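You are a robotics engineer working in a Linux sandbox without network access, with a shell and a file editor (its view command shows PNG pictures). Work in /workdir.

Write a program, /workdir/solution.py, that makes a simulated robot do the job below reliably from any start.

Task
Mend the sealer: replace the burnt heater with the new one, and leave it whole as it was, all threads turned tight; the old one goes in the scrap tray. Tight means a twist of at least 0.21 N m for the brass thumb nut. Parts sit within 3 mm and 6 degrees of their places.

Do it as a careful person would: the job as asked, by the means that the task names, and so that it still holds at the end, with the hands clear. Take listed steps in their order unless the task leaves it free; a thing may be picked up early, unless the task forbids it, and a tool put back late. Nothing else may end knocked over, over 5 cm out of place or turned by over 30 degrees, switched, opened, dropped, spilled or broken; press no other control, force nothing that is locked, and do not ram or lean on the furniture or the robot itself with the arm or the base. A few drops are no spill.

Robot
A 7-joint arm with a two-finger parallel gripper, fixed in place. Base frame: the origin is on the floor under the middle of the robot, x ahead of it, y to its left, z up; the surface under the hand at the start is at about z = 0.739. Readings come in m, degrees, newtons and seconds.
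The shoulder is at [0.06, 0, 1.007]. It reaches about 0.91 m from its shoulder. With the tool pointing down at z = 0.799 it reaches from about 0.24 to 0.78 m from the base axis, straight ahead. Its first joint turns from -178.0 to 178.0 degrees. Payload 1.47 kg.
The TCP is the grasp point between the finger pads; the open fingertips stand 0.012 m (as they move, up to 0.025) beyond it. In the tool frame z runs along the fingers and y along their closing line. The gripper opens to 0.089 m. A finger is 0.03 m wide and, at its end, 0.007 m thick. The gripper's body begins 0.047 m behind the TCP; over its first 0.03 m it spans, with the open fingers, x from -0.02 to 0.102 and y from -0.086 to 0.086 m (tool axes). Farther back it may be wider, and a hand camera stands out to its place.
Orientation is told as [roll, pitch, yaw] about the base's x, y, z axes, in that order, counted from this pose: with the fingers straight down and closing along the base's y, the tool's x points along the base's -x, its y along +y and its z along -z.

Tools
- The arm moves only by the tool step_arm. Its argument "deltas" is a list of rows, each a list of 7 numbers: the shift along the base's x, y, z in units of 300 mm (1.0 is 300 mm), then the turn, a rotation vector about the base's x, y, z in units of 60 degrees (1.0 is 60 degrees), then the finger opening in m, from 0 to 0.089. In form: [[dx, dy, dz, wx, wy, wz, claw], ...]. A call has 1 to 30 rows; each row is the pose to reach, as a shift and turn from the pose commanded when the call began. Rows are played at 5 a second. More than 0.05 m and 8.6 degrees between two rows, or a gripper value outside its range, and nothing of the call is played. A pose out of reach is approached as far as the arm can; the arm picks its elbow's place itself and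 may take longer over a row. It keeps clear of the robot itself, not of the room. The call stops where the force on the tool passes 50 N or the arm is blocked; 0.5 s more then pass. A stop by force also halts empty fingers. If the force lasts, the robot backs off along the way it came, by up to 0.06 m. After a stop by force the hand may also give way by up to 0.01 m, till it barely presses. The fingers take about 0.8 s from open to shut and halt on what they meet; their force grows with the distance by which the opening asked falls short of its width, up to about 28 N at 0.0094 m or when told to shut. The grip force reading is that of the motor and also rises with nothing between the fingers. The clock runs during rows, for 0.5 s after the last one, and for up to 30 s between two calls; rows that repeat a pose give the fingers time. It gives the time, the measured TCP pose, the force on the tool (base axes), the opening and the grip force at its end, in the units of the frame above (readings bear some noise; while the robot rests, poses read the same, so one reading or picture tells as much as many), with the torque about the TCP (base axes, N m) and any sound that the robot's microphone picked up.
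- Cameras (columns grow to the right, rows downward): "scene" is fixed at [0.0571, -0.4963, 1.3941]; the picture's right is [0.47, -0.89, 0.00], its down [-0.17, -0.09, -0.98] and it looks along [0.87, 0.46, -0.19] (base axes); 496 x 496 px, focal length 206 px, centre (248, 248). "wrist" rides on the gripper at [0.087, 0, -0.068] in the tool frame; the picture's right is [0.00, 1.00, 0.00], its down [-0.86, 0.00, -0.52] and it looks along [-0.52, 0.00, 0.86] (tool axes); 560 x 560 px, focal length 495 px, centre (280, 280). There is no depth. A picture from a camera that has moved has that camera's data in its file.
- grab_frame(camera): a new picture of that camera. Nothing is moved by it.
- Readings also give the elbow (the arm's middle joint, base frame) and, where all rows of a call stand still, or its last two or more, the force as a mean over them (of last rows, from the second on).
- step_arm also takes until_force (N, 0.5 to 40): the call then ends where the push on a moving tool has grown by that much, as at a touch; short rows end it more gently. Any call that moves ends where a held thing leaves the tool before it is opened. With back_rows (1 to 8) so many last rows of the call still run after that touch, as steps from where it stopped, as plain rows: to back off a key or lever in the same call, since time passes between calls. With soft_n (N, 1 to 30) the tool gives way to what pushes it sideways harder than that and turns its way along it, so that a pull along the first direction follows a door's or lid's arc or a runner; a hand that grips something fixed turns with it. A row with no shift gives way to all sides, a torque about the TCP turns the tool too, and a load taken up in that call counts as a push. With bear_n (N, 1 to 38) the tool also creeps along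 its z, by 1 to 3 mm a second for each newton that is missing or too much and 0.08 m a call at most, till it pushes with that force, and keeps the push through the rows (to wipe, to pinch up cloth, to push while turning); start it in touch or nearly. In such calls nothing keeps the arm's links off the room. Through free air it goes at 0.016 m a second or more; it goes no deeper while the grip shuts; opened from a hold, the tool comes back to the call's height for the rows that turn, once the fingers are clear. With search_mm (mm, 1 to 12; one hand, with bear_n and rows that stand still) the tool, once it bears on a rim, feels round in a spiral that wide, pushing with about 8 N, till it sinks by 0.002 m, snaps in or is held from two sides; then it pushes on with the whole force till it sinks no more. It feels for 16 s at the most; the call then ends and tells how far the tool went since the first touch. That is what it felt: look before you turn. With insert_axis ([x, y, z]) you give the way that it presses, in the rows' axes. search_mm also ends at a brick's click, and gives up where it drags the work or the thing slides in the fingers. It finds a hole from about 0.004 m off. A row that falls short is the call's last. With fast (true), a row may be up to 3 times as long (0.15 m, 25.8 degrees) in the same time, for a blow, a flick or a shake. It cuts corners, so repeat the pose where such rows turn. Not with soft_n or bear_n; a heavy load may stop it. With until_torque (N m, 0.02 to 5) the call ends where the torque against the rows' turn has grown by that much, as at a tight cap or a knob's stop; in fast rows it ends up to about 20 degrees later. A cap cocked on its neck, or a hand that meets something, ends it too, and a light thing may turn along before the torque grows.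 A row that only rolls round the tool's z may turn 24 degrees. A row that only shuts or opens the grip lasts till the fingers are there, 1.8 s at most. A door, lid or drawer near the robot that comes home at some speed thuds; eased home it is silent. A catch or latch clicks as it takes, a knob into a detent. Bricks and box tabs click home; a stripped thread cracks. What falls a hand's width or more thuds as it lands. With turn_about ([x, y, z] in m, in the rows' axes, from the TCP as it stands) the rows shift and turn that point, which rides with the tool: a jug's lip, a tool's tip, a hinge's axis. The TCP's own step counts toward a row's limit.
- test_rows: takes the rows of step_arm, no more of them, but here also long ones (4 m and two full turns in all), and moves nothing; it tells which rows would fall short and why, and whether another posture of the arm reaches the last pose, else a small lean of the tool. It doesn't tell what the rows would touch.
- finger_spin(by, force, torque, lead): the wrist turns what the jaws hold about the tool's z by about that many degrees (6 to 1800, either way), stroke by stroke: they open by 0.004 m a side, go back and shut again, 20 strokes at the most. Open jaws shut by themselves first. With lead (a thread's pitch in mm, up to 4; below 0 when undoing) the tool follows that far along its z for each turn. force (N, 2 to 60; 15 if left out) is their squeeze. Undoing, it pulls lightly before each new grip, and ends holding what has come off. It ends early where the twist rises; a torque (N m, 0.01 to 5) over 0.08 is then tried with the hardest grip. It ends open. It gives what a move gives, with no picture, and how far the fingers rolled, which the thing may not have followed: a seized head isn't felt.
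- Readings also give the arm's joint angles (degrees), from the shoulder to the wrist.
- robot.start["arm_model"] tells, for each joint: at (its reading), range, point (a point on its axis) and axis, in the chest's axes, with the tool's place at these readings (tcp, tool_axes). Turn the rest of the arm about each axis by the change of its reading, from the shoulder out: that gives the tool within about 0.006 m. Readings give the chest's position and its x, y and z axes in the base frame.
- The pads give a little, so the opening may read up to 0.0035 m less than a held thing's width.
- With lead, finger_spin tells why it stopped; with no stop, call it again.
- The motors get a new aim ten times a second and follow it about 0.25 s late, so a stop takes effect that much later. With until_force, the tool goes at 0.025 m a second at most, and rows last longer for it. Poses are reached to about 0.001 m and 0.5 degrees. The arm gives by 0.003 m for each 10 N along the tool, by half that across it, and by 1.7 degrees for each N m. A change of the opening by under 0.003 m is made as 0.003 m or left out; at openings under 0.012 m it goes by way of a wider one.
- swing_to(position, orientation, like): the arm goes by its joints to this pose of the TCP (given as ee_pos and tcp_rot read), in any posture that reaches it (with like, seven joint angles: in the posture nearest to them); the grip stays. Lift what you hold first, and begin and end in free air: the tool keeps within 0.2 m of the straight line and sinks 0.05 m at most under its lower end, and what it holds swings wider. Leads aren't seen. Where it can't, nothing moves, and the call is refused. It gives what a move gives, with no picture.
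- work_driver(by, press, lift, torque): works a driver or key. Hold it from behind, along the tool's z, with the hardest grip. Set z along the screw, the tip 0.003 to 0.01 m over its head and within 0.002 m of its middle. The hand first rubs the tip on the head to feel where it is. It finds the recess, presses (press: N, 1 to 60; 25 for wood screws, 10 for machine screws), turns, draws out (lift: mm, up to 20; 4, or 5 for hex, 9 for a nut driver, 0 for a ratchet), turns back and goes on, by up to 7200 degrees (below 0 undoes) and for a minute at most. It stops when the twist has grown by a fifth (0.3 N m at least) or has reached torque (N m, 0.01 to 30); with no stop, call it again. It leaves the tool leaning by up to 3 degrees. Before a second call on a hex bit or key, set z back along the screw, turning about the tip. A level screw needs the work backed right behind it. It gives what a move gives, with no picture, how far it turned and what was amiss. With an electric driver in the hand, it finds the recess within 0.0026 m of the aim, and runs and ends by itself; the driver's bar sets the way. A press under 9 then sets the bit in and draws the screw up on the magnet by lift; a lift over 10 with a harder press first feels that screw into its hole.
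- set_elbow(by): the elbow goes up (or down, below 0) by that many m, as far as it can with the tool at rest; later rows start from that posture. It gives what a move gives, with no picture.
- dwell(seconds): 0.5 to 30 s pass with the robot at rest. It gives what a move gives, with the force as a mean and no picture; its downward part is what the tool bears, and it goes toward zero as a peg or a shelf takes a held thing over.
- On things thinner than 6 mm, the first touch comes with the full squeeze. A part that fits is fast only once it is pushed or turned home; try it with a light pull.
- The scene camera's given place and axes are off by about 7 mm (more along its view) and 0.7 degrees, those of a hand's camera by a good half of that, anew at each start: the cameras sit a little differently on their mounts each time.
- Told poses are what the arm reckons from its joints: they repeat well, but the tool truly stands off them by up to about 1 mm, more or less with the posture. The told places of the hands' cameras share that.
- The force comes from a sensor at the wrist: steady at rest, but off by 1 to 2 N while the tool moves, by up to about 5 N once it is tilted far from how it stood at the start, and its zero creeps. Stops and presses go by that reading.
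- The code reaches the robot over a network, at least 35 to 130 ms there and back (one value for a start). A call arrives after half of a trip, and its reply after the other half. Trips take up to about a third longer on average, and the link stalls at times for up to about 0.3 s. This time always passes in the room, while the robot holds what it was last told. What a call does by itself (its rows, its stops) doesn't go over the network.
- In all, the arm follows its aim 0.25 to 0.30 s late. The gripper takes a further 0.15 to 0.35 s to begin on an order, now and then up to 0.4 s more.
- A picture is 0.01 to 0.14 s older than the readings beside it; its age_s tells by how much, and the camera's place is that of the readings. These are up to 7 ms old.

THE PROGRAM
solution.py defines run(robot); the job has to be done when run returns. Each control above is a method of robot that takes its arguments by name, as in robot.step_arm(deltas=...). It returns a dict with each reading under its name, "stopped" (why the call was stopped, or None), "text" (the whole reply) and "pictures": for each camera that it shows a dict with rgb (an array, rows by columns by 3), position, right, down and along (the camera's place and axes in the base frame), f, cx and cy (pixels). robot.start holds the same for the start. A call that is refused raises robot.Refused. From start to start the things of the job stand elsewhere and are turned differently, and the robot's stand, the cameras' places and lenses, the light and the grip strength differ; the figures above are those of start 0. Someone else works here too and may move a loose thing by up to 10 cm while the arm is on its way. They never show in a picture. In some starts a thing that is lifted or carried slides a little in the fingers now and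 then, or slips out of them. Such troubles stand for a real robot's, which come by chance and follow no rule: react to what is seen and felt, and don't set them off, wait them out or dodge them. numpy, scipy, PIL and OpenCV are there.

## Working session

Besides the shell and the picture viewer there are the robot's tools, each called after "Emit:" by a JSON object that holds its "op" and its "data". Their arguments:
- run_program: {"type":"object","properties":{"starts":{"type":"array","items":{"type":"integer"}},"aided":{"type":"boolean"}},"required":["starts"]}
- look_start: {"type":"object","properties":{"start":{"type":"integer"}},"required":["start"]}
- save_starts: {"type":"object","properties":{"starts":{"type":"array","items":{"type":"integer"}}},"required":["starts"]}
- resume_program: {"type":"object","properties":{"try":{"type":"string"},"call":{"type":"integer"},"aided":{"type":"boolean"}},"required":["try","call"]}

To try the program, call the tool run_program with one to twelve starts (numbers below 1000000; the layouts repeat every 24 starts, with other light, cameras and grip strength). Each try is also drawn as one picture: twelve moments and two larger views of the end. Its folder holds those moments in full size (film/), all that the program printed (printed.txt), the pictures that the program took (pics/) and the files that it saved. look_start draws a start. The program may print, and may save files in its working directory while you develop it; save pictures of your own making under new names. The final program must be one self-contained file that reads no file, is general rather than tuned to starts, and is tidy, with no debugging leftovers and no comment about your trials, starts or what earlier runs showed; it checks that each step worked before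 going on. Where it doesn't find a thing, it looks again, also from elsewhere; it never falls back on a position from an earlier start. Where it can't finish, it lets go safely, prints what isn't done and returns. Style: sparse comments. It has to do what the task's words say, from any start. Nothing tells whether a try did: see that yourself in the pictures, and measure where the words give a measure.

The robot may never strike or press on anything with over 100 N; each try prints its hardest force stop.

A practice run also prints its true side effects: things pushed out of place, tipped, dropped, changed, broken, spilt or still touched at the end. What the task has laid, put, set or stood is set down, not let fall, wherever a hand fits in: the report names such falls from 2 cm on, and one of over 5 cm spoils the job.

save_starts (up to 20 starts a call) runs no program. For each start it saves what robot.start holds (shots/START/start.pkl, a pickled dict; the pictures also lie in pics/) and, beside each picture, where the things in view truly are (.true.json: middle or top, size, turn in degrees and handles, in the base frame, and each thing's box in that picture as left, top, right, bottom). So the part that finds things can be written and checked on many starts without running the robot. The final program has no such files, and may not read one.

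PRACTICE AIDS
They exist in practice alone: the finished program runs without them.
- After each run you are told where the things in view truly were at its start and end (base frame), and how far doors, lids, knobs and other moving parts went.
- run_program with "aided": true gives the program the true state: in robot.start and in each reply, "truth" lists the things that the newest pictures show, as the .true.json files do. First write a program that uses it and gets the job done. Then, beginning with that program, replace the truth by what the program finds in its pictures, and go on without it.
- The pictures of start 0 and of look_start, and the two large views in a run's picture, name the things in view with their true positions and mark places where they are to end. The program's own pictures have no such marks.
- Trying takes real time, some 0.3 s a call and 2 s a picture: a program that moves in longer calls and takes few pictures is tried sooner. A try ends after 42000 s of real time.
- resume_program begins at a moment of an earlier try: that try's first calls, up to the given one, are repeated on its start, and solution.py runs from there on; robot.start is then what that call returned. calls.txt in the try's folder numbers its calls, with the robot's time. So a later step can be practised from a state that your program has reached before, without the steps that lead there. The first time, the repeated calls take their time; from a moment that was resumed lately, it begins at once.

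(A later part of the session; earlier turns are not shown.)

```bash
cd /workdir && cat src/f_hand.py
```

```text
LEANS = (0, 6, 12, 18, 25, 32, 40, 48)
SEAT_LEANS = LEANS[:4]
STEEP, TIPPING = 60, 30
ABOVE_SEALER = 0.178
PITCH, THREAD = 0.00125, 0.0075
FINAL_TWIST, LEAST_TWIST = 0.34, 0.28


class Handler(Workplace):
    """Picks, carries, fits and turns parts."""

    def close_on(self, part, tolerance=0.003):
        arm = self.arm
        arm.jaws(0.0)
        if abs(arm.gap - part.kind.width) > tolerance:
            raise part.missed("was not gripped")
        self.hold = Hold(part, arm)

    def let_go(self, slack):
        width, self.hold = self.hold.width, None
        self.arm.jaws(width + slack)

    def rise(self, height):
        arm = self.arm
        top = max(arm.aim[2], self.sealer.origin[2] + height)
        arm.travel(*drawn_into_reach(np.array([*arm.aim[:2], top]), arm.aim_axes), step=0.015, rest=1)

    def reach_down(self, part, tcp, axes):
        arm = self.arm
        above = max(part.pin_top, part.place[2]) if part.fitted else part.place[2]
        arm.claw = part.kind.width + 0.016
        arm.travel(tcp + UP * (above - part.place[2] + 0.025), axes, step=0.03, rest=1)
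        if arm.move(tcp, step=0.004, until_force=6):
            raise part.missed("left no room for the fingers")

    def hover_over_seat(self, part):
        self.arm.claw = OPEN
        tcp = np.array([*part.seat[:2], self.sealer.origin[2] + ABOVE_SEALER + 0.007])
        self.go_over(*leaned_into_reach(tcp, hand_axes(part.seat_yaw)))

    def locate(self, part, rounds=3):
        """Find a loose part; one that lies askew, or where a pick has failed, is first laid out properly."""
        tried = []
        for views in self.search(part):
            seen = self.recognise(part, views)
            awkward = rounds and part.kind is not TRAY and (not seen or is_near(part.place, part.false_leads))
            if awkward and self.lay_out(part, views, seen, tried):
                return self.locate(part, rounds - 1)
            if seen:
                return
        part.false_leads = []
        raise Failure(f"the {part.name} was not found")

    def lay_out(self, part, views, seen, tried):
        """Tells whether the part could be found in another pose and was moved."""
        if part.kind is BRIDGE:
            edge = Part(part.name, EDGEWAYS, seat_yaw=part.seat_yaw, fitted=False)
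            if self.recognise(edge, views, 0.8):
                part.disturbed(edge.place)
                self.push_over(edge)
                return True
        elif part.kind.colour in (is_brass, is_red):
            for place in [part.place] if seen else [place for view in views for place, _ in self.patches(part, view)]:
                pose = not is_near(place, tried) and self.inspect(part, place)
                tried.append(place)
                if pose:
                    part.disturbed(place)
                    self.lay_flat(part, *pose)
                    return True
        if seen:
            part.disturbed(part.place)
            self.feel_down(*self.plan_grasp(part, {0: 0.0}), part.kind.width + 0.02)
            self.close_on(part, 0.009)
            self.arm.travel(self.arm.aim + UP * 0.03, step=0.015)
            self.lay_aside()
        return seen

    def feel_down(self, tcp, axes, opening):
        arm = self.arm
        arm.claw = min(opening, OPEN)
        self.go_over(tcp + UP * 0.05, axes)
        if arm.move(tcp, step=0.003, until_force=5):
            arm.travel(arm.aim + UP * 0.002)

    def push_over(self, edge):
        arm = self.arm
        tcp, axes = self.plan_grasp(edge, {0: 0.0})
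        aside = max((axes[:, 1] * 0.03, axes[:, 1] * -0.03),
                    key=lambda way: np.linalg.norm(self.obstacles() - edge.place - way, axis=1).min())
        self.feel_down(tcp + aside + axes[:, 2] * (tip_length(0) - tip_length(OPEN)), axes, OPEN)
        arm.move(arm.aim + aside, step=0.003, until_force=8)
        arm.travel(arm.aim + UP * 0.05, step=0.02)

    def find_again(self, part):
        """Find a part that slipped or was moved: on its pin if it was lost near it, else on the bench."""
        if part.kind is UPTURNED:
            part.kind = NUT
        if part.place is not None and np.linalg.norm((part.place - part.seat)[:2]) < 0.06:
            self.hover_over_seat(part)
            heights = np.arange(0, part.pin_top + part.kind.size[2] - part.seat[2], 0.007)
            part.fitted = self.sight_on_pin(part, self.arm.look(), heights, 0.4)
        if not part.fitted:
            self.locate(part)

    def pull(self, rise, step, force):
        """Lift with no more than this force; tells whether the part came along."""
        arm = self.arm
        top = np.array([*arm.aim[:2], arm.tcp[2] + rise])
        return not arm.move(top, step=step, until_force=force) and arm.tcp[2] > top[2] - 0.003

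    def draw_off(self, part):
        for force in (18, 32):
            if self.pull(part.pin_top + part.kind.size[2] + 0.006 - self.held_place()[2], 0.003, force):
                part.fitted = False
                return
            if not self.still_held():
                break
        raise part.missed("did not come off")

    def lift_off(self, part):
        self.hover_over_seat(part)
        self.reach_down(part, *grasp_pose(part.kind, part.place, part.seat_yaw, 0))
        self.close_on(part)
        self.draw_off(part)

    def still_held(self):
        return self.arm.gap > self.hold.width - 0.005

    def has_slid(self, tolerance):
        place = self.held_place()
        found = find_part(self.arm.look(), self.held.kind, place, 0.012)
        return not found or found[0].score < FAINT or np.linalg.norm(found[0].place - place) > tolerance

    def set_down(self, option, slack=0.016):
        arm, part = self.arm, self.held
        self.go_over(option.tcp + UP * 0.04, option.axes)
        slid = self.has_slid(0.003)
        touched = arm.move(option.tcp + UP * (0.015 if slid else 0.005), step=0.005, until_force=5)
        if touched and not slid and self.still_held():
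            self.fixtures.append(np.array([option.place - UP * part.kind.size[2]]))
            raise Failure(f"something is in the way of the {part.name}")
        touched = touched or arm.move(option.tcp - UP * 0.012, step=0.001, until_force=4)
        if not touched or not self.still_held():
            raise Failure(f"the {part.name} was not set down")
        part.place, part.yaw = option.place, option.yaw
        self.let_go(slack)
        arm.travel(option.tcp + UP * 0.05, step=0.02)

    def free_places(self, part, obstacles):
        """Places on the bench with room for this part, each with a cost."""
        tree = cKDTree(obstacles[:, :2])
        for u, back in lattice(np.arange(-0.34, 0.35, 0.02), np.arange(-0.26, 0.01, 0.02)):
            place = self.sealer.at(u, back, part.kind.size[2])
            rim = np.vstack([body_points(part.kind, place, part.seat_yaw)[::3], place])
            room, edge = tree.query(rim[:, :2])[0].min(), self.bench.margin(rim).min()
            if room < 0.025 or edge < 0.02:
                continue
            cost = 5 * np.linalg.norm(place - part.seat) + 20 * max(0, np.hypot(*place[:2]) - 0.68)
            yield place, cost + 60 * max(0, 0.055 - room) + 20 * max(0, 0.14 - edge)

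    def lay_aside(self):
        part, obstacles, options = self.held, self.obstacles(), []
        for place, cost in self.free_places(part, obstacles):
            for spin in (0,) if part.kind is BRIDGE else range(-135, 181, 45):
                tcp, axes = self.hold.pose(place, part.seat_yaw + spin)
                twist = abs(wrap(hand_yaw(axes) - part.seat_yaw))
                options.append(Option(cost + twist / 100, tcp, axes, place, part.seat_yaw + spin))
        best = self.best_pose(options, OPEN, obstacles)
        if not best:
            raise Failure(f"there is no room for the {part.name}")
        self.set_down(best)

    def put_tilted(self, part, offset, height, leans, slack):
        """Lower a part, with its middle at this offset in the hand, onto a place with room for these leans."""
        arm, obstacles, options = self.arm, self.obstacles(part), []
        gap = arm.gap + 0.02
        for place, cost in sorted(self.free_places(part, obstacles), key=lambda free: free[1])[:120]:
            middle = place + UP * (height - part.kind.size[2])
            for yaw in azimuth(place) + np.array([-110, -80, 80, 110]):
                twist = abs(wrap(yaw - hand_yaw(arm.axes)))
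                first, *later = [Option(cost + twist / 100, middle - hand_axes(yaw, lean) @ offset, hand_axes(yaw, lean),
                                        middle, yaw) for lean in leans]
                if all(self.best_pose([option], gap, obstacles) for option in later):
                    options.append(first)
        best = self.best_pose(options, gap, obstacles)
        if not best:
            raise Failure(f"there is no room to turn the {part.name}")
        self.go_over(best.tcp + UP * 0.04, best.axes)
        part.place = best.place
        arm.travel(best.tcp + UP * 0.01, step=0.012, rest=1)
        if not arm.move(best.tcp - UP * 0.03, step=0.001, until_force=3):
            raise Failure(f"the {part.name} was not set down")
        part.lost = True
        self.let_go(slack)
        arm.travel(arm.aim + UP * 0.002)
        return best

    def tip_down(self, part, middle, lean):
        """Grip the part whose middle is between the fingers and put it down with the hand at this lean."""
        arm = self.arm
        arm.jaws(0.0)
        part.place = np.array([*middle[:2], self.sealer.origin[2] + part.kind.size[2]])
        if arm.gap < 0.008:
            raise Failure(f"the {part.name} was not gripped")
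        self.hold = Hold(part, arm)
        offset = (middle - arm.tcp) @ arm.axes * [1, 0, 1]
        arm.travel(arm.aim + UP * 0.03, step=0.015)
        self.put_tilted(part, offset, part.kind.size[0] / 2, [lean], 0.02)
        arm.travel(arm.aim + UP * 0.05, step=0.02)

    def lay_flat(self, part, middle, axis):
        """Take a tilted part to a free place, and turn it as level as the grip allows."""
        options = []
        for yaw in yaw_of(axis) + np.arange(0, 360, 15 if abs(axis[2]) > 0.97 else 90):
            tilt = wrap(np.degrees(np.arctan2(axis @ heading(yaw), axis[2])) - 30, 180) + 30
            for lean in (-20, -10, *LEANS):
                last = np.clip(lean - tilt, -TIPPING, TIPPING)
                upright = (hand_axes(yaw, last) @ hand_axes(yaw, lean).T @ axis)[2]
                cost = abs(lean) / 30 + 12 * (1 - abs(upright)) + (upright < 0)
                for shift in (0 * UP, UP * 0.003, heading(yaw) * 0.007, heading(yaw) * -0.007):
                    pose = rim_pose(part.kind, middle + shift, yaw, lean)
                    options.append(Option(cost + 2 * shift.any(), *pose, lean=last))
        opening = part.kind.size[0] + 0.014
        best = self.best_pose(options, opening, self.obstacles(part), 0.05)
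        if not best:
            raise Failure(f"the hand cannot get at the {part.name}")
        self.feel_down(best.tcp, best.axes, opening)
        self.tip_down(part, middle, best.lean)

    def turn_over(self):
        """Right the held nut: stand it on its rim, grip it anew and tip it onto its boss."""
        nut = self.held
        disc = self.hold.offset - 0.01 * self.hold.axes[:, 2]
        stood = self.put_tilted(nut, disc, NUT.size[0] / 2, [STEEP - 90, TIPPING], 0.007)
        nut.kind = NUT
        self.arm.travel(*rim_pose(NUT, stood.place, stood.yaw, TIPPING), angle=6, rest=2)
        self.tip_down(nut, stood.place, -TIPPING)
        self.locate(nut)

    def plan_grasp(self, part, leans):
        leans = {STEEP: 0.0} if part.kind is UPTURNED else leans
        yaws = part.yaw + np.arange(0, 360, 180 if part.kind.period == 180 else 15)
        options = [Option(abs(wrap(yaw - part.seat_yaw)) / 100 + leans.get(lean, 8 + lean / 15),
                          *grasp_pose(part.kind, part.place, yaw, lean)) for yaw in yaws for lean in {*LEANS, *leans}]
        best = self.best_pose(options, part.kind.width + 0.016, self.obstacles(part), 0.06)
        if not best:
            raise part.missed("is out of the hand's reach")
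        return best.tcp, best.axes

    def pick_up(self, part, leans):
        arm = self.arm
        for _ in range(3):
            tcp, axes = self.plan_grasp(part, leans)
            arm.claw = OPEN
            self.go_over(tcp + UP * 0.06, axes)
            kind, place, yaw = part.kind, part.place, part.yaw
            self.sight(part, 0.04, FAINT if kind is UPTURNED else PLAIN)
            if part.kind is kind and np.linalg.norm(part.place - place) < 0.004 and abs(part.yaw - yaw) < 5:
                break
        self.reach_down(part, tcp + part.place - place, turn(UP * (part.yaw - yaw)) @ axes)
        self.close_on(part)
        self.hold = None
        self.sight(part, 0.006, FAINT)
        self.hold = Hold(part, arm)
        arm.travel(arm.aim + UP * 0.03, step=0.015)

    def take(self, part, leans):
        """Get a part in hand with one of these leans (each with a cost), by way of the bench if need be."""
        for _ in range(5):
            if self.held is not part:
                if part.fitted:
                    self.lift_off(part)
                else:
                    self.pick_up(part, leans)
            wanted = [STEEP] if part.kind is UPTURNED else leans
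            if all(abs(self.hold.lean - lean) > 2.5 for lean in wanted):
                self.lay_aside()
            elif part.kind is UPTURNED:
                self.turn_over()
            else:
                return
        raise Failure(f"no grip on the {part.name} suits where it has to go")

    def slide_on(self, part, yaw, short=0.0):
        """Lower the held part over its shaft or stud, to its seat or that much short of it."""
        arm = self.arm
        tcp, axes = self.hold.pose(part.seat + UP * short, yaw)
        clear = tcp + UP * (part.pin_top + part.kind.size[2] - part.seat[2] - short + 0.014)
        self.go_over(clear, axes)
        if self.has_slid(0.0013):
            raise Failure(f"the {part.name} slid in the fingers")
        arm.travel(clear - UP * 0.01, step=0.005)
        for force in (8, 12, 16):
            arm.move(np.array([*arm.aim[:2], tcp[2] - 0.005]), step=0.0012, until_force=force)
            if not self.still_held():
                break
            if arm.tcp[2] < tcp[2] + 0.002:
                part.place, part.yaw, part.fitted = self.held_place(), yaw, True
                return
            arm.move(rest=2, bear_n=8, search_mm=3)
            arm.aim = arm.tcp
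        arm.move(np.array([*arm.aim[:2], clear[2]]), step=0.003, until_force=25)
        raise Failure(f"the {part.name} did not go on")

    def turning_range(self, nut):
        """The least lean, and the widest range of hand yaws, with which this nut can be turned."""
        middle = azimuth(nut.seat) + 180
        spins = np.arange(-110, 111, 10)
        best = None
        for lean in SEAT_LEANS:
            free = []
            for spin in spins:
                tcp, axes = grasp_pose(NUT, nut.seat, middle + spin, lean)
                room = min(hand_clearance(tcp, axes, 0.04, self.leaflet)) if len(self.leaflet) else 1.0
                free.append(spare_reach(tcp + UP * 0.03, axes) > 0.006 and room > 0.012)
            labels, count = ndimage.label(free)
            if count:
                span = spins[labels == np.bincount(labels)[1:].argmax() + 1]
                if best is None or np.ptp(span) > best[2] - best[1]:
                    best = (lean, middle + span[0], middle + span[-1])
                if np.ptp(span) >= 100:
                    break
        if best is None or best[2] - best[1] < 40:
            raise Failure(f"the {nut.name} is out of reach")
        return best

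    def stroke(self, nut, lean, end, rise=0.0, pace=None, **options):
        """Turn the hand about the stud to this yaw while the nut rises that far."""
        arm = self.arm
        pace = pace or (8.0 if lean else 20.0)
        middle = azimuth(nut.seat) + 180
        start = middle + wrap(hand_yaw(arm.aim_axes) - middle)
        place = np.array([*nut.seat[:2], nut.place[2]])
        steps = np.linspace(0, 1, int(abs(end - start) / pace) + 2)
        poses = [grasp_pose(NUT, place + UP * rise * t, start + (end - start) * t, lean) for t in steps]
        stopped = arm.follow(poses, fast=pace > 8.5, **options)
        if rise:
            nut.place = place + UP * rise * (middle + wrap(hand_yaw(arm.axes) - middle) - start) / (end - start)
        return stopped

    def regrip(self, nut, lean, yaw):
        """Take a new grip at this yaw; gives the twist that the empty hand reads there."""
        self.let_go(0.009)
        if self.stroke(nut, lean, yaw):
            raise Failure(f"the hand met something at the {nut.name}")
        idle_twist = self.twist_on(nut)
        self.close_on(nut)
        return idle_twist

    def twist_on(self, nut):
        arm = self.arm
        return (arm.torque + np.cross(arm.tcp - nut.seat, arm.force))[2]

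    def grip_on_stud(self, nut, lean, yaw):
        tcp, axes = grasp_pose(NUT, nut.place, yaw, lean)
        self.go_over(tcp + UP * 0.03, axes)
        self.reach_down(nut, tcp, axes)
        self.close_on(nut)

    def unscrew(self, nut):
        lean, low, high = self.turning_range(nut)
        self.grip_on_stud(nut, lean, low)
        self.stroke(nut, lean, low + 20, pace=4)
        for _ in range(int(12 * 360 / (high - low))):
            left = nut.seat[2] + THREAD + 0.0005 - nut.place[2]
            self.stroke(nut, lean, high, min(PITCH * (high - low) / 360, left))
            if nut.place[2] > nut.seat[2] + THREAD and self.pull(0.009, 0.001, 6):
                return self.draw_off(nut)
            self.regrip(nut, lean, low)
        raise nut.missed("did not come off")

    def screw_down(self, nut, lean, low, high):
        """Run the held nut down its thread, slowly near the end, and tighten it."""
        for _ in range(int(10 * 360 / (high - low))):
            height = nut.place[2] - nut.seat[2]
            drop = min(PITCH * (high - low) / 360, height)
            near = height - drop < 0.002
            stopped = self.stroke(nut, lean, low, -drop, 5 if near else None, until_torque=0.15 if near else 0.3)
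            if stopped and near and self.tighten(nut, lean, (low + high) / 2 + 20):
                return
            self.regrip(nut, lean, high)
        raise nut.missed("did not get tight")

    def tighten(self, nut, lean, start):
        """Turn on in small steps up to the final twist, or as far as the fingers can before they slip."""
        idle_twist = self.regrip(nut, lean, start)
        twists = []
        for yaw in start - np.arange(2, 41, 2):
            self.stroke(nut, lean, yaw, pace=3)
            twists.append(self.twist_on(nut) - idle_twist)
            if sum(twists[-3:]) / 3 > FINAL_TWIST:
                return True
            if len(twists) > 5 and np.mean(twists) < 0.08:
                return False
        return np.mean(sorted(twists)[-4:]) > LEAST_TWIST
```

```bash
cd /workdir && cat src/g_job.py
```

```text
class Repair(Handler):
    """The job's steps; each takes up from whatever state a failed try has left."""

    def __init__(self, robot):
        super().__init__(robot)
        self.nuts, self.stack = [], []
        self.old = self.new = self.tray = None

    def prepare(self):
        views = []
        for sweep in SWEEPS:
            views += self.sweep(*sweep)
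            self.sealer = sealer = spot_sealer(views, BENCH_GUESS)
            if sealer:
                break
        else:
            raise Failure("the sealer was not found")
        side = self.burnt_side(self.measure_sealer())
        self.bench = BenchMap(views, sealer)
        self.leaflet = self.bench.leaflet(sealer.yaw)
        self.fixtures = [sealer_points(sealer), self.leaflet]
        yaw = sealer.yaw + 90 * side
        studs, shafts = (sealer.at(height=top)[2] for top in (STUD_TOP, BRIDGE_TOP))
        self.nuts = [Part(f"{name} thumb nut", NUT, sealer.at(u, 0, NUT_TOP), yaw, studs)
                     for name, u in (("left", STUD_U), ("right", -STUD_U))]
        self.stack = [Part("bridge", BRIDGE, sealer.at(0, 0, BRIDGE_TOP), yaw, studs),
                      Part("collar", COLLAR, sealer.at(side * SHAFT_U, 0, 0.111), yaw, shafts),
                      Part("wheel", WHEEL, sealer.at(side * SHAFT_U, 0, 0.099), yaw, shafts)]
        self.old = Part("burnt heater", BURNT, sealer.at(side * SHAFT_U, 0, 0.072), yaw, shafts)
        self.new = Part("new heater", HEATER, self.old.seat, yaw, shafts, fitted=False)
        self.tray = Part("scrap tray", TRAY, fitted=False)
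        self.parts = self.nuts + self.stack + [self.old, self.new, self.tray]
        for part in (self.new, self.tray):
            if not self.recognise(part, views):
                self.locate(part)

    def burnt_side(self, front):
        reds = []
        for side in (-1, 1):
            wall = circle(0.0275, 36)[0][22:33] + [side * SHAFT_U, 0.0, 0.055]
            reds.append(is_red(front.sample(self.sealer.points(wall))[0]).mean())
        if max(reds) < 0.5 or min(reds) > 0.25:
            raise Failure("the burnt heater could not be told from the sound one")
        return -1 if reds[0] < reds[1] else 1

    def take_stock(self, part):
        if self.hold:
            self.lay_aside()
        if part.lost:
            self.find_again(part)

    def remove(self, part):
        self.take_stock(part)
        if part.fitted and part.kind is NUT:
            self.unscrew(part)
        elif part.fitted:
            self.lift_off(part)
        if self.hold:
            self.lay_aside()

    def tray_pose(self, pose_for):
        middle = self.tray.place + UP * (TRAY_FLOOR - TRAY.size[2] + BURNT.size[2])
        places = [middle - heading(azimuth(middle)) * nearer for nearer in (0.0, 0.005, 0.009)]
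        options = [Option(index / 3 + abs(wrap(yaw - self.old.seat_yaw)) / 400, *pose_for(place, yaw), place, yaw)
                   for index, place in enumerate(places) for yaw in self.tray.yaw + np.arange(0, 360, 10)]
        return self.best_pose(options, BURNT.width + 0.007, self.obstacles(self.old), 0.05)

    def in_tray(self):
        offset = (self.old.place - self.tray.place) @ turn(UP * self.tray.yaw)
        return not self.hold and abs(offset[0]) < 0.032 and abs(offset[1]) < 0.022

    def scrap(self, old):
        self.take_stock(old)
        self.locate(self.tray)
        if self.in_tray():
            return
        poses = {lean: self.tray_pose(lambda place, yaw: grasp_pose(BURNT, place, yaw, lean)) for lean in LEANS}
        costs = {lean: pose.cost + lean / 30 for lean, pose in poses.items() if pose}
        least = min(costs.values(), default=0.0)
        self.take(old, {lean: cost - least for lean, cost in costs.items() if cost < least + 2})
        best = self.tray_pose(self.hold.pose)
        if best:
            self.go_over(*drawn_into_reach(best.tcp + UP * 0.12, best.axes))
            self.sight(self.tray, 0.008, FAINT)
            best = self.tray_pose(self.hold.pose)
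        if not best:
            raise Failure("the hand cannot get at the scrap tray")
        self.set_down(best, slack=0.007)
        views = self.look_at(self.tray.place, 0.3)
        old.lost = True
        if not (self.recognise(self.tray, views) and self.recognise(old, views) and self.in_tray()):
            raise Failure("the burnt heater was not seen in the tray")

    def check_seated(self, part):
        self.rise(ABOVE_SEALER)
        self.arm.jaws(OPEN)
        part.lost = True
        if not self.sight_on_pin(part, self.arm.look(), (0.0,), FAINT) or not part.seated:
            raise Failure(f"the {part.name} was not seen on its seat")

    def fit(self, part):
        self.take_stock(part)
        if part.seated:
            return
        self.take(part, {lean: lean / 15 for lean in SEAT_LEANS})
        yaws = part.seat_yaw + np.arange(0, 360, 60 if part.kind is WHEEL else 360)
        yaw = min(yaws, key=lambda yaw: abs(wrap(hand_yaw(self.hold.pose(part.seat, yaw)[1]) - part.seat_yaw)))
        self.slide_on(part, yaw)
        self.let_go(0.014)
        self.check_seated(part)

    def screw_on(self, nut):
        lean, low, high = self.turning_range(nut)
        self.take_stock(nut)
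        if nut.fitted and not nut.seated:
            self.remove(nut)
        if nut.fitted:
            self.grip_on_stud(nut, lean, high)
        else:
            self.take(nut, {lean: 0.0})
            self.slide_on(nut, high, THREAD)
            nut.place = nut.place - UP * 0.0006
        self.screw_down(nut, lean, low, high)
        self.let_go(0.014)
        self.check_seated(nut)

    def back_off(self):
        """After a failure: let go of what is fast, note what was lost, and get the hand clear."""
        arm, part = self.arm, self.held
        arm.move()
        if part and not self.still_held():
            part.place, part.lost, self.hold = self.held_place(), True, None
        elif part and part.fitted:
            self.hold = None
        if not self.hold and arm.claw < arm.gap - 0.003:
            arm.jaws(arm.gap + 0.01)
        if self.sealer:
            top = max(arm.aim[2], self.sealer.origin[2] + (0.08 if self.hold else ABOVE_SEALER))
            arm.move(*drawn_into_reach(np.array([*arm.aim[:2], top]), arm.aim_axes), step=0.015)
        arm.raise_elbow()

    def attempt(self, step, *parts, tries=6):
        for left in reversed(range(tries)):
            try:
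                return step(*parts)
            except (Failure, self.arm.robot.Refused) as trouble:
                self.back_off()
                if not left:
                    raise Failure(str(trouble)) from trouble
                print(f"Trying again: {trouble}")

    def steps(self):
        return ([(f"take off the {part.name}", self.remove, part) for part in self.nuts + self.stack]
                + [("put the burnt heater in the scrap tray", self.scrap, self.old)]
                + [(f"fit the {part.name}", self.fit, part) for part in [self.new] + self.stack[::-1]]
                + [(f"screw the {nut.name} tight", self.screw_on, nut) for nut in self.nuts])

    def withdraw(self):
        arm = self.arm
        if self.hold:
            try:
                self.lay_aside()
            except (Failure, arm.robot.Refused):
                arm.move(np.array([*arm.aim[:2], self.sealer.origin[2]]), step=0.004, until_force=4)
                self.hold = None
                self.back_off()
        if self.bench:
            self.stand_clear()


def run(robot):
    job = Repair(robot)
    undone = ["replace the heater"]
    try:
        job.attempt(job.prepare, tries=3)
        undone = [name for name, _, _ in job.steps()]
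        for name, step, part in job.steps():
            try:
                job.attempt(step, part)
                undone.remove(name)
            except Failure as trouble:
                if part is not job.old or part.fitted or job.hold:
                    raise
                print(f"Going on although {trouble}.")
    except Failure as trouble:
        print(f"Stopped because {trouble}.")
    print(f"Not done: {'; '.join(undone)}." if undone else "The sealer is mended.")
    try:
        job.withdraw()
    except (Failure, robot.Refused) as trouble:
        print(f"The hand was not withdrawn: {trouble}")
```

View /workdir/runs/019_start34/film.png

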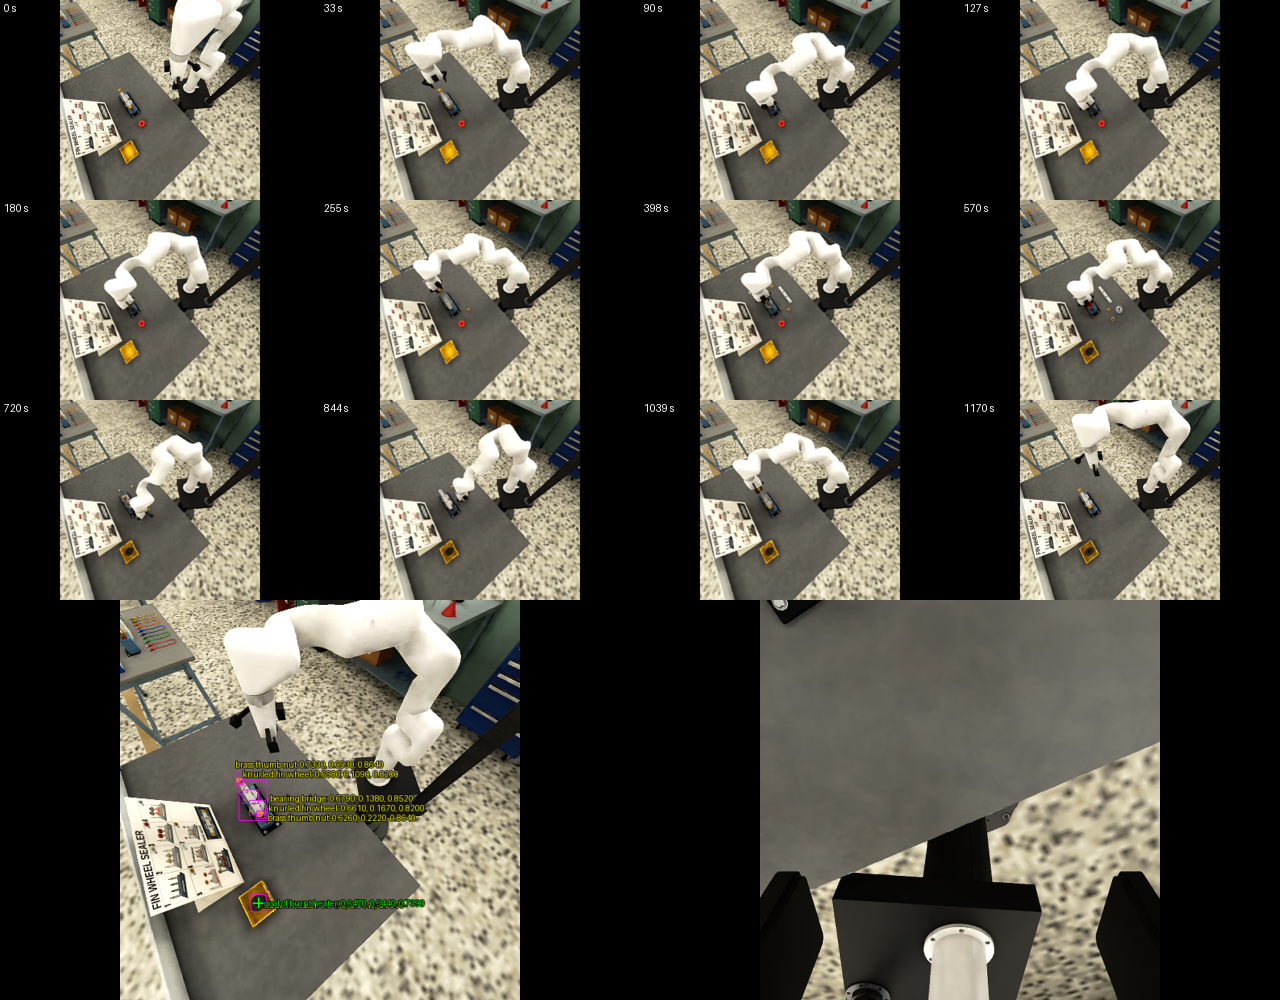

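```bash
cd /workdir && cat src/z_dev.py why.py st.py pm.py; ls runs | tail -15; cat runs/019_start34/printed.txt; df -h /workdir | tail -1
```

```text
# ---- development hooks ----
import pickle, sys, traceback
_run = run
_LOG = []
_JOB = []
_NAMES = {'brass thumb nut':'nut','bearing bridge':'bridge','bronze wheel collar':'collar','knurled fin wheel':'wheel','burnt heater':'old','heater':'heater','scrap tray':'tray','insulating washer':'washer','leaflet':'leaflet'}
def _where():
    f = sys._getframe(2); names = []
    while f:
        n = f.f_code.co_name
        if n in ('attempt', 'run'): break
        if n not in ('follow', 'move', 'wrapped', '<listcomp>', '<lambda>', 'look', '_look'): names.append(n)
        f = f.f_back
    return '.'.join(names[::-1])
def _log(s):
    _LOG.append(s)
class _Spy:
    def __init__(self, robot):
        self._r = robot; self.start = robot.start; self.Refused = robot.Refused; self.n = 0; self.last = None
    def __getattr__(self, name):
        def wrapped(**kw):
            self.n += 1
            r = self.last = getattr(self._r, name)(**kw)
            if 'ee_pos' in r:
                j = _JOB[0] if _JOB else None
                p = np.array(r['ee_pos']); F = np.array(r['wrist_force'])
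                if j is not None and j.sealer is not None:
                    M = np.array([heading(j.sealer.yaw + 90), heading(j.sealer.yaw), UP]); p = M @ (p - j.sealer.origin); F = M @ F
                extra = [l for l in r['text'].split('\n') if l.startswith('heard')]
                f = lambda v, k: ','.join(f'{x:.{k}f}' for x in v)
                q = r['joint angles']
                _log(f"{self.n} t{r['time_s']:.0f} {_where()} p{f(p*1000,1)} r{f(r['tcp_rot'],1)} F{f(F,1)} T{f(r['torque'],2)} g{r['finger_gap']*1000:.1f} q{f(q,0)} {' '.join(extra)} {(r['stopped'] or '')[:62]}")
            return r
        return wrapped
_init = Workplace.__init__
def _job_init(self, robot):
    _init(self, robot); _JOB.append(self)
Workplace.__init__ = _job_init
_arm_look = Arm.look
def _look(self):
    v = _arm_look(self); r = self.robot.last; j = _JOB[0]; w = _where()
    d = dict(pic=dict(r['pictures']['wrist']), pos=self.tcp, rot=self.axes, gap=self.gap, truth=r.get('truth'), mount=self.mount.copy(), where=w,
             sealer=j.sealer and (j.sealer.origin.copy(), j.sealer.yaw), held=j.held and (j.held.name, j.hold.offset, j.hold.axes),
             parts={p.name: (p.place, p.yaw, p.fitted) for p in j.parts})
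    f = sys._getframe(1)
    while f and 'part' not in f.f_locals and 'nut' not in f.f_locals: f = f.f_back
    d['part'] = f and getattr(f.f_locals.get('part', f.f_locals.get('nut')), 'name', None)
    pickle.dump(d, open(f'{self.robot.n:04d}.pkl', 'wb'))
    s = f'{self.robot.n} LOOK {w} {d["part"]}'
    if j.held and r.get('truth'):
        c = j.held_place() - self.axes @ j.hold.axes[:, 2] * j.held.kind.size[2] / 2
        t = min((t for t in r['truth'] if 'centre' in t), key=lambda t: np.linalg.norm(t['centre'] - c))
        s += f" true-held {_NAMES.get(t['name'])} {np.round((t['centre'] - c) @ self.axes * 1000, 1)} yaw {t['yaw']} tilt {t['tilt']}"
    _log(s)
    return v
Arm.look = _look
_find = find_part
def find_part(view, kind, centre, half, *a, **k):
    r = _find(view, kind, centre, half, *a, **k)
    if r or half < 0.2: _log('   FIND ' + ' | '.join(f'{s.score:.2f} {np.round((s.place - centre) @ view.tool * 1000, 1)} y{s.yaw:.1f}' for s in r[:2]))
    return r
_ft = fit_solid
def fit_solid(kind, sights, place):
    r = _ft(kind, sights, place); S = _JOB[0].sealer; M = np.array([heading(S.yaw + 90), heading(S.yaw), UP])
    _log(f'   TILTED {len(sights)} at {np.round(M @ (place - S.origin) * 1000)} ' + (f'{np.round(M @ (r[0] - S.origin) * 1000, 1)} axis {np.round(M @ r[1], 2)}' if r else 'None'))
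    return r
_print = print
def print(*a):
    s = ' '.join(map(str, a)); _log('PRINT ' + s); _print(s[:110])
def run(robot):
    try:
        _run(_Spy(robot))
    except Exception:
        _log(traceback.format_exc()); print(traceback.format_exc()[-200:])
    finally:
        open('log.txt', 'w').write('\n'.join(_LOG) + '\n')
import sys,glob
pat,key=sys.argv[1],sys.argv[2]; b=int(sys.argv[3]) if len(sys.argv)>3 else 6; a=int(sys.argv[4]) if len(sys.argv)>4 else 0; mx=int(sys.argv[5]) if len(sys.argv)>5 else 1
for f in sorted(glob.glob(f'runs/{pat}/log.txt')):
    L=open(f).read().split('\n'); n=0
    for i,l in enumerate(L):
        if key in l and n<mx:
            n+=1; print('==',f.split('/')[1])
            for m in L[max(0,i-b):i+a+1]: print(m.replace('stopped in row','STOP').replace('the force on the tool changed by as much','force')[:int(__import__("os").environ.get("W",150))].rstrip())
import sys,glob,re,collections,numpy as np
D=collections.defaultdict(list)
for f in sorted(glob.glob(f'runs/{sys.argv[1]}/log.txt')):
    L=open(f).read().split('\n')
    for i,l in enumerate(L):
        m=re.match(r'(\d+) LOOK (\S+) (.*?)( true-held.*)?$',l)
        if not m or not L[i+1].startswith('   FIND'): continue
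        w=m[2].split('.')[-1]
        if w=='sight' and 'close_on' in L[i-1]: w='closed'
        if w in('look_at','sweep','look_from'): continue
        g=re.match(r'   FIND ([\d.]+) \[(.*?)\]',L[i+1])
        part=m[3].replace('left ','').replace('right ','')
        D[w,part].append((f.split('/')[1].replace('_start','s')+'/'+m[1],float(g[1]) if g else 0,*(map(float,g[2].split()) if g else (0,0,0)),m[4]))
for k,v in sorted(D.items()):
    a=np.array([x[1:5] for x in v]); o=np.argsort(a[:,0]); d=np.linalg.norm(a[:,1:],axis=1)
    print(f'{k[0]:12} {k[1]:12} n{len(v):3} med {np.median(a[:,0]):.2f} low',*(f'{a[j,0]:.2f}({v[j][0]})' for j in o[:2]),f'x {np.median(a[:,1]):.1f}±{1.48*np.median(abs(a[:,1]-np.median(a[:,1]))):.1f} far',*(f'{d[j]:.1f}({v[j][0]})' for j in np.argsort(-d)[:2]))
import sys,pickle,numpy as np
from PIL import Image,ImageDraw
cols,scale=int(sys.argv[1]),float(sys.argv[2])
names=sys.argv[3:]
w=int(560*scale)
W=Image.new('RGB',(w*cols,w*((len(names)+cols-1)//cols)))
for i,n in enumerate(names):
    r,k=n.split('/')
    d=pickle.load(open(f'runs/{r.replace("s","_start")}/{int(k):04d}.pkl','rb'))
    m=Image.fromarray(np.asarray(d['pic']['rgb'])).rotate(180).resize((w,w),Image.LANCZOS)
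    ImageDraw.Draw(m).text((4,w-14),n,fill=(0,255,0))
    W.paste(m,((i%cols)*w,(i//cols)*w))
W.save('pics/m1.png')
016_start12
017_start12
018_start17
019_start29
019_start34
019_start36
019_start37
019_start39
019_start41
019_start42
019_start43
019_start44
019_start45
019_start46
019_start47
Trying again: a move was stopped (stopped in row 21: the held thing left the tool; the commanded pose is now t
Trying again: a move was stopped (stopped in row 5: the held thing left the tool; the commanded pose is now th
Trying again: the new heater did not go on
Trying again: a move was stopped (stopped in row 10: the held thing left the tool; the commanded pose is now t
The sealer is mended.
/dev/vda        252G  6.2G   75G   8% /
```

```bash
cd /workdir && W=190 python3 why.py '019_start34' 'did not go on' 26 30 1
```

```text
== 019_start34
   FIND 0.85 [ 2.  -0.4  1.1] y122.4 | 0.33 [-3.4 33.3 -1.8] y122.5
   FIND 0.78 [ 2.3 -0.8  1.3] y0.0 | 0.21 [-153.5   76.8  -87.3] y0.0
282 t526 fit.take.pick_up.go_over p238.7,0.1,88.2 r0.1,-0.2,167.7 F-0.8,0.2,0.8 T0.09,0.09,0.01 g88.7 q36,34,-1,95,1,52,46
283 LOOK fit.take.pick_up.sight new heater
   FIND 0.76 [ 0.9  0.9 -0. ] y0.0
284 t528 fit.take.pick_up.reach_down.travel p238.3,0.6,53.5 r0.0,-0.2,167.7 F-0.9,-0.1,0.6 T0.13,0.08,0.02 g70.7 q36,37,-1,96,1,48,46
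285 t530 fit.take.pick_up.reach_down p238.2,1.0,29.1 r0.0,-0.2,167.7 F-0.8,-0.1,0.7 T0.10,0.06,0.01 g70.7 q36,40,-1,96,1,45,46
286 t532 fit.take.pick_up.close_on.jaws p238.0,0.9,29.1 r0.0,-0.2,167.6 F-0.7,-0.7,0.9 T0.07,0.05,0.02 g54.4 q36,40,-1,96,1,45,46
287 LOOK fit.take.pick_up.sight new heater
   FIND 0.63 [ 0.5 -0.1 -0. ] y0.0
288 t533 fit.take.pick_up.travel p238.3,0.7,58.7 r0.0,-0.2,167.7 F-1.1,-0.3,-1.0 T0.17,0.06,0.01 g54.4 q36,36,-1,96,1,48,46
289 t537 fit.slide_on.go_over p35.3,0.1,165.1 r0.1,-0.3,122.4 F-1.0,-0.3,-1.0 T0.15,0.04,0.02 g54.4 q24,34,-12,82,8,65,69
290 LOOK fit.slide_on.has_slid new heater
   FIND 0.61 [-0.3  0.2  0. ] y0.0
291 t538 fit.slide_on.travel p35.4,0.0,154.9 r0.1,-0.3,122.5 F-1.0,-0.4,-0.9 T0.15,0.05,0.02 g54.4 q24,34,-12,82,8,64,69
292 t544 fit.slide_on p35.3,0.4,119.6 r0.1,-0.3,122.4 F-0.8,-0.1,-1.0 T0.10,0.06,0.03 g54.4 q24,37,-11,85,8,59,68
293 t551 fit.slide_on p35.0,0.4,85.8 r0.0,-0.3,122.5 F-0.5,-1.3,2.2 T0.13,0.00,0.02 g54.4 q24,39,-11,86,9,55,68
294 t553 fit.slide_on p35.0,0.4,85.8 r0.0,-0.3,122.4 F-0.9,-0.3,1.4 T0.13,0.00,0.03 g54.4 q24,39,-11,86,9,55,68  STOP 6: force as
295 t570 fit.slide_on p33.8,0.7,85.0 r0.7,-0.4,122.6 F1.4,-4.1,7.8 T0.09,0.04,-0.03 g54.4 q24,40,-11,85,9,56,68
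296 t572 fit.slide_on p33.8,0.7,85.0 r0.7,-0.5,122.2 F-0.2,-2.4,2.2 T0.14,0.07,0.04 g54.4 q24,40,-11,85,9,56,68  STOP 7: force as
297 t589 fit.slide_on p33.9,0.1,83.7 r0.7,-0.7,118.5 F5.7,8.9,5.0 T0.18,0.07,0.09 g54.4 q24,40,-11,86,9,56,71
298 t592 fit.slide_on p33.6,0.1,83.5 r0.2,-0.6,119.8 F-1.1,-0.2,1.6 T0.12,0.03,0.01 g54.4 q24,40,-11,86,9,55,70  STOP 9: force as
299 t609 fit.slide_on p33.4,0.2,82.9 r0.5,-1.0,121.3 F2.2,-4.2,8.5 T0.10,-0.06,0.10 g54.4 q23,40,-10,85,9,56,69
300 t615 fit.slide_on p32.0,-0.4,160.0 r0.9,-1.0,121.1 F-0.9,-0.3,-0.9 T0.12,0.05,0.02 g54.4 q23,35,-11,80,8,66,70
301 t616 back_off p32.2,-0.4,159.5 r0.9,-1.0,121.1 F-0.8,-0.3,-0.9 T0.11,0.05,0.01 g54.4 q23,35,-11,80,8,66,70
302 t617 back_off p32.2,-0.4,159.6 r0.9,-1.0,121.1 F-0.9,-0.1,-1.0 T0.10,0.07,0.01 g54.4 q23,35,-11,80,8,66,70
PRINT Trying again: the new heater did not go on
303 t620 fit.take_stock.lay_aside.set_down.go_over p260.1,-0.8,63.3 r0.6,-0.5,123.6 F-0.9,-0.3,-1.0 T0.13,0.05,0.02 g54.4 q41,36,-5,95,5,50,90
304 LOOK fit.take_stock.lay_aside.set_down.has_slid new heater
   FIND 0.46 [ 4.7  1.6 -0. ] y0.0
305 t622 fit.take_stock.lay_aside.set_down p259.6,-0.6,38.0 r0.6,-0.5,123.6 F-0.8,0.2,-0.8 T0.09,0.09,0.02 g54.4 q41,39,-5,95,5,47,90
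306 t625 fit.take_stock.lay_aside.set_down p259.6,-0.4,32.9 r0.5,-0.6,123.6 F-0.8,0.1,0.9 T0.16,0.09,0.02 g54.4 q41,40,-5,95,5,46,90  STOP 10: force as
307 t626 fit.take_stock.lay_aside.set_down.let_go.jaws p259.5,-0.3,32.9 r0.5,-0.6,123.6 F-0.8,-0.2,0.8 T0.10,0.06,0.01 g70.0 q41,40,-5,95,5,46,90
308 t627 fit.take_stock.lay_aside.set_down.travel p260.9,-0.6,78.5 r0.6,-0.6,123.6 F-0.8,-0.0,0.6 T0.09,0.09,0.01 g70.0 q41,35,-5,94,5,51,90
309 t629 fit.take.pick_up.go_over p260.2,0.0,89.2 r0.4,0.1,122.6 F-0.8,-0.2,0.6 T0.12,0.07,0.02 g88.7 q42,34,-6,94,4,52,92
310 LOOK fit.take.pick_up.sight new heater
   FIND 0.73 [0.3 0.4 0. ] y0.0
311 t630 fit.take.pick_up.reach_down.travel p259.6,-1.2,53.8 r0.2,0.2,122.6 F-0.7,-0.1,0.8 T0.09,0.06,0.01 g70.7 q42,37,-6,96,4,48,91
312 t633 fit.take.pick_up.reach_down p259.5,-0.3,28.5 r0.2,0.2,122.6 F-0.9,-0.3,0.9 T0.12,0.06,0.02 g70.7 q41,40,-6,96,5,45,91
313 t635 fit.take.pick_up.close_on.jaws p259.5,-0.3,28.5 r0.2,0.2,122.6 F-0.8,-0.8,1.1 T0.10,0.02,0.01 g54.4 q41,40,-6,96,5,45,91
314 LOOK fit.take.pick_up.sight new heater
   FIND 0.63 [0.2 0.  0. ] y0.0
315 t636 fit.take.pick_up.travel p259.6,-0.7,59.5 r0.2,0.2,122.6 F-0.8,-0.3,-0.7 T0.11,0.05,0.01 g54.4 q42,36,-6,96,4,48,91
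316 t639 fit.slide_on.go_over p34.6,-0.3,164.5 r0.4,0.4,122.6 F-0.8,-0.1,-0.8 T0.11,0.07,0.02 g54.4 q24,34,-11,82,6,65,70
317 LOOK fit.slide_on.has_slid new heater
   FIND 0.68 [0.3 0.3 0. ] y0.0
318 t641 fit.slide_on.travel p34.6,-0.0,154.1 r0.4,0.4,122.6 F-0.8,-0.1,-1.2 T0.10,0.06,0.01 g54.4 q24,34,-11,82,6,64,70
319 t647 fit.slide_on p34.0,0.1,119.1 r0.3,0.4,122.6 F-0.8,-0.0,-1.1 T0.11,0.07,0.02 g54.4 q24,37,-10,85,7,59,69
320 t654 fit.slide_on p34.0,-0.1,83.0 r0.4,0.4,122.6 F-0.7,-0.1,-1.0 T0.10,0.05,0.02 g54.4 q23,39,-10,87,7,55,69
321 t656 fit.slide_on p33.8,0.4,78.6 r0.2,0.2,122.6 F-0.4,-2.0,6.1 T0.16,0.15,0.06 g54.4 q23,40,-10,87,7,54,69
322 t658 fit.let_go.jaws p33.7,0.4,78.6 r0.2,0.2,122.6 F-0.6,-0.2,0.8 T0.08,0.03,0.02 g68.0 q23,40,-10,87,7,54,69
323 t660 fit.check_seated.rise.travel p34.4,-0.0,178.6 r0.2,0.2,122.6 F-0.3,0.1,0.7 T0.02,0.05,0.02 g68.0 q23,33,-10,80,6,67,70
324 t662 fit.check_seated.jaws p34.5,0.0,178.5 r0.5,0.6,122.6 F-0.6,-0.2,0.7 T0.09,0.05,0.01 g88.7 q24,33,-11,80,6,67,70
325 LOOK fit.check_seated new heater
   FIND 0.62 [ 0.8 -0.4  0. ] y0.0
326 t665 fit.take.pick_up.go_over p219.5,-200.2,99.1 r0.2,0.2,122.5 F-0.5,-0.2,1.1 T0.06,0.04,0.03 g88.7 q36,-1,-3,142,-0,39,91
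327 LOOK fit.take.pick_up.sight wheel
```

```bash
cd /workdir && python3 st.py '019_*'
```

```text
check_seated bridge       n 12 med 0.54 low 0.48(019s41/383) 0.48(019s45/349) x -0.2±0.3 far 0.8(019s47/340) 0.5(019s43/315)
check_seated collar       n 12 med 0.71 low 0.61(019s45/316) 0.61(019s44/305) x -0.1±0.4 far 0.9(019s36/317) 0.9(019s44/305)
check_seated new heater   n 14 med 0.58 low 0.50(019s41/268) 0.54(019s41/302) x 0.3±0.5 far 1.4(019s41/268) 1.4(019s41/302)
check_seated thumb nut    n 24 med 0.67 low 0.53(019s41/468) 0.58(019s41/551) x 0.0±0.3 far 0.5(019s47/501) 0.4(019s29/417)
check_seated wheel        n 12 med 0.60 low 0.54(019s44/290) 0.56(019s47/285) x 0.1±0.1 far 1.0(019s41/352) 0.6(019s47/285)
closed       bridge       n 18 med 0.50 low 0.42(019s41/373) 0.46(019s45/322) x 0.6±0.7 far 2.0(019s39/310) 1.7(019s47/318)
closed       burnt heater n 10 med 0.52 low 0.38(019s41/240) 0.44(019s36/257) x 0.0±0.1 far 1.2(019s44/240) 1.1(019s36/257)
closed       collar       n 14 med 0.62 low 0.46(019s29/295) 0.53(019s45/307) x 0.1±0.2 far 1.7(019s41/358) 1.0(019s42/317)
closed       new heater   n 17 med 0.63 low 0.50(019s41/291) 0.52(019s41/257) x 0.0±0.4 far 1.3(019s41/291) 1.1(019s42/258)
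closed       thumb nut    n 25 med 0.67 low 0.43(019s29/423) 0.49(019s36/423) x 0.0±0.3 far 2.7(019s34/394) 1.0(019s41/389)
closed       wheel        n 13 med 0.71 low 0.64(019s45/291) 0.65(019s47/274) x 0.1±0.3 far 2.1(019s41/342) 1.5(019s45/291)
has_slid     bridge       n 30 med 0.44 low 0.32(019s41/376) 0.34(019s45/325) x 0.8±1.4 far 3.1(019s45/195) 2.3(019s45/325)
has_slid     burnt heater n 21 med 0.58 low 0.42(019s41/245) 0.45(019s41/230) x 0.2±0.6 far 4.0(019s39/232) 1.7(019s41/230)
has_slid     collar       n 26 med 0.59 low 0.39(019s39/281) 0.46(019s29/223) x 0.0±0.5 far 2.8(019s39/285) 2.7(019s39/281)
has_slid     new heater   n 24 med 0.59 low 0.32(019s41/281) 0.33(019s41/277) x 0.0±0.8 far 8.1(019s42/265) 7.7(019s42/261)
has_slid     thumb nut    n 47 med 0.69 low 0.48(019s36/201) 0.48(019s41/478) x 0.0±0.4 far 1.9(019s29/201) 1.4(019s41/114)
has_slid     wheel        n 24 med 0.70 low 0.51(019s39/217) 0.60(019s45/217) x -0.1±0.5 far 4.1(019s39/217) 1.2(019s47/217)
sight        bridge       n 18 med 0.78 low 0.69(019s45/335) 0.69(019s45/318) x 0.2±1.0 far 1.8(019s47/314) 1.7(019s47/326)
sight        burnt heater n 10 med 0.62 low 0.51(019s41/236) 0.57(019s47/236) x 0.3±0.7 far 1.3(019s46/252) 1.0(019s34/252)
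sight        collar       n 14 med 0.80 low 0.74(019s44/292) 0.78(019s29/291) x 0.0±0.3 far 0.9(019s44/292) 0.7(019s34/343)
sight        new heater   n 18 med 0.73 low 0.29(019s44/253) 0.64(019s41/287) x 0.0±0.7 far 38.6(019s44/253) 1.5(019s47/253)
sight        scrap tray   n 12 med 0.42 low 0.32(019s47/243) 0.32(019s44/243) x 0.3±0.6 far 5.3(019s37/230) 4.4(019s29/247)
sight        thumb nut    n 27 med 0.81 low 0.65(019s34/390) 0.72(019s34/388) x 0.0±0.3 far 3.6(019s34/388) 1.4(019s29/419)
sight        wheel        n 14 med 0.75 low 0.68(019s44/276) 0.70(019s41/338) x -0.1±0.8 far 1.5(019s47/270) 0.8(019s46/287)
```

```bash
cd /workdir && grep LOOK runs/019_start34/log.txt | sed -n 15,50p | cut -c1-80 | tr '\n' ';'; python3 pm.py 2 1.0 019s34/290 019s34/304 019s34/317 019s34/325
```

```text
116 LOOK remove.take_stock.find_again.locate.search.look_at left thumb nut;118 LOOK remove.take_stock.find_again.locate.lay_out.inspect.look_at left thumb ;120 LOOK remove.take_stock.find_again.locate.lay_out.inspect.look_at left thumb ;122 LOOK remove.take_stock.find_again.locate.lay_out.inspect.look_at left thumb ;134 LOOK remove.take_stock.find_again.locate.locate.search.look_at left thumb nu;200 LOOK remove.lay_aside.set_down.has_slid right thumb nut;211 LOOK remove.lay_aside.set_down.has_slid bridge;222 LOOK remove.lay_aside.set_down.has_slid collar;233 LOOK remove.lay_aside.set_down.has_slid wheel;239 LOOK scrap.locate.search.look_at scrap tray;246 LOOK scrap.take.lay_aside.set_down.has_slid burnt heater;252 LOOK scrap.take.pick_up.sight burnt heater;256 LOOK scrap.take.pick_up.sight burnt heater;262 LOOK scrap.take_stock.find_again.locate.search.look_at burnt heater;264 LOOK scrap.locate.search.look_at scrap tray;266 LOOK scrap.take.pick_up.sight burnt heater;270 LOOK scrap.take.pick_up.sight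 burnt heater;273 LOOK scrap.sight scrap tray;275 LOOK scrap.set_down.has_slid burnt heater;281 LOOK scrap.look_at burnt heater;283 LOOK fit.take.pick_up.sight new heater;287 LOOK fit.take.pick_up.sight new heater;290 LOOK fit.slide_on.has_slid new heater;304 LOOK fit.take_stock.lay_aside.set_down.has_slid new heater;310 LOOK fit.take.pick_up.sight new heater;314 LOOK fit.take.pick_up.sight new heater;317 LOOK fit.slide_on.has_slid new heater;325 LOOK fit.check_seated new heater;327 LOOK fit.take.pick_up.sight wheel;331 LOOK fit.take.pick_up.sight wheel;334 LOOK fit.slide_on.has_slid wheel;341 LOOK fit.check_seated wheel;343 LOOK fit.take.pick_up.sight collar;347 LOOK fit.take.pick_up.sight collar;353 LOOK fit.take_stock.find_again.locate.search.look_at collar;355 LOOK fit.take.pick_up.sight collar;
```

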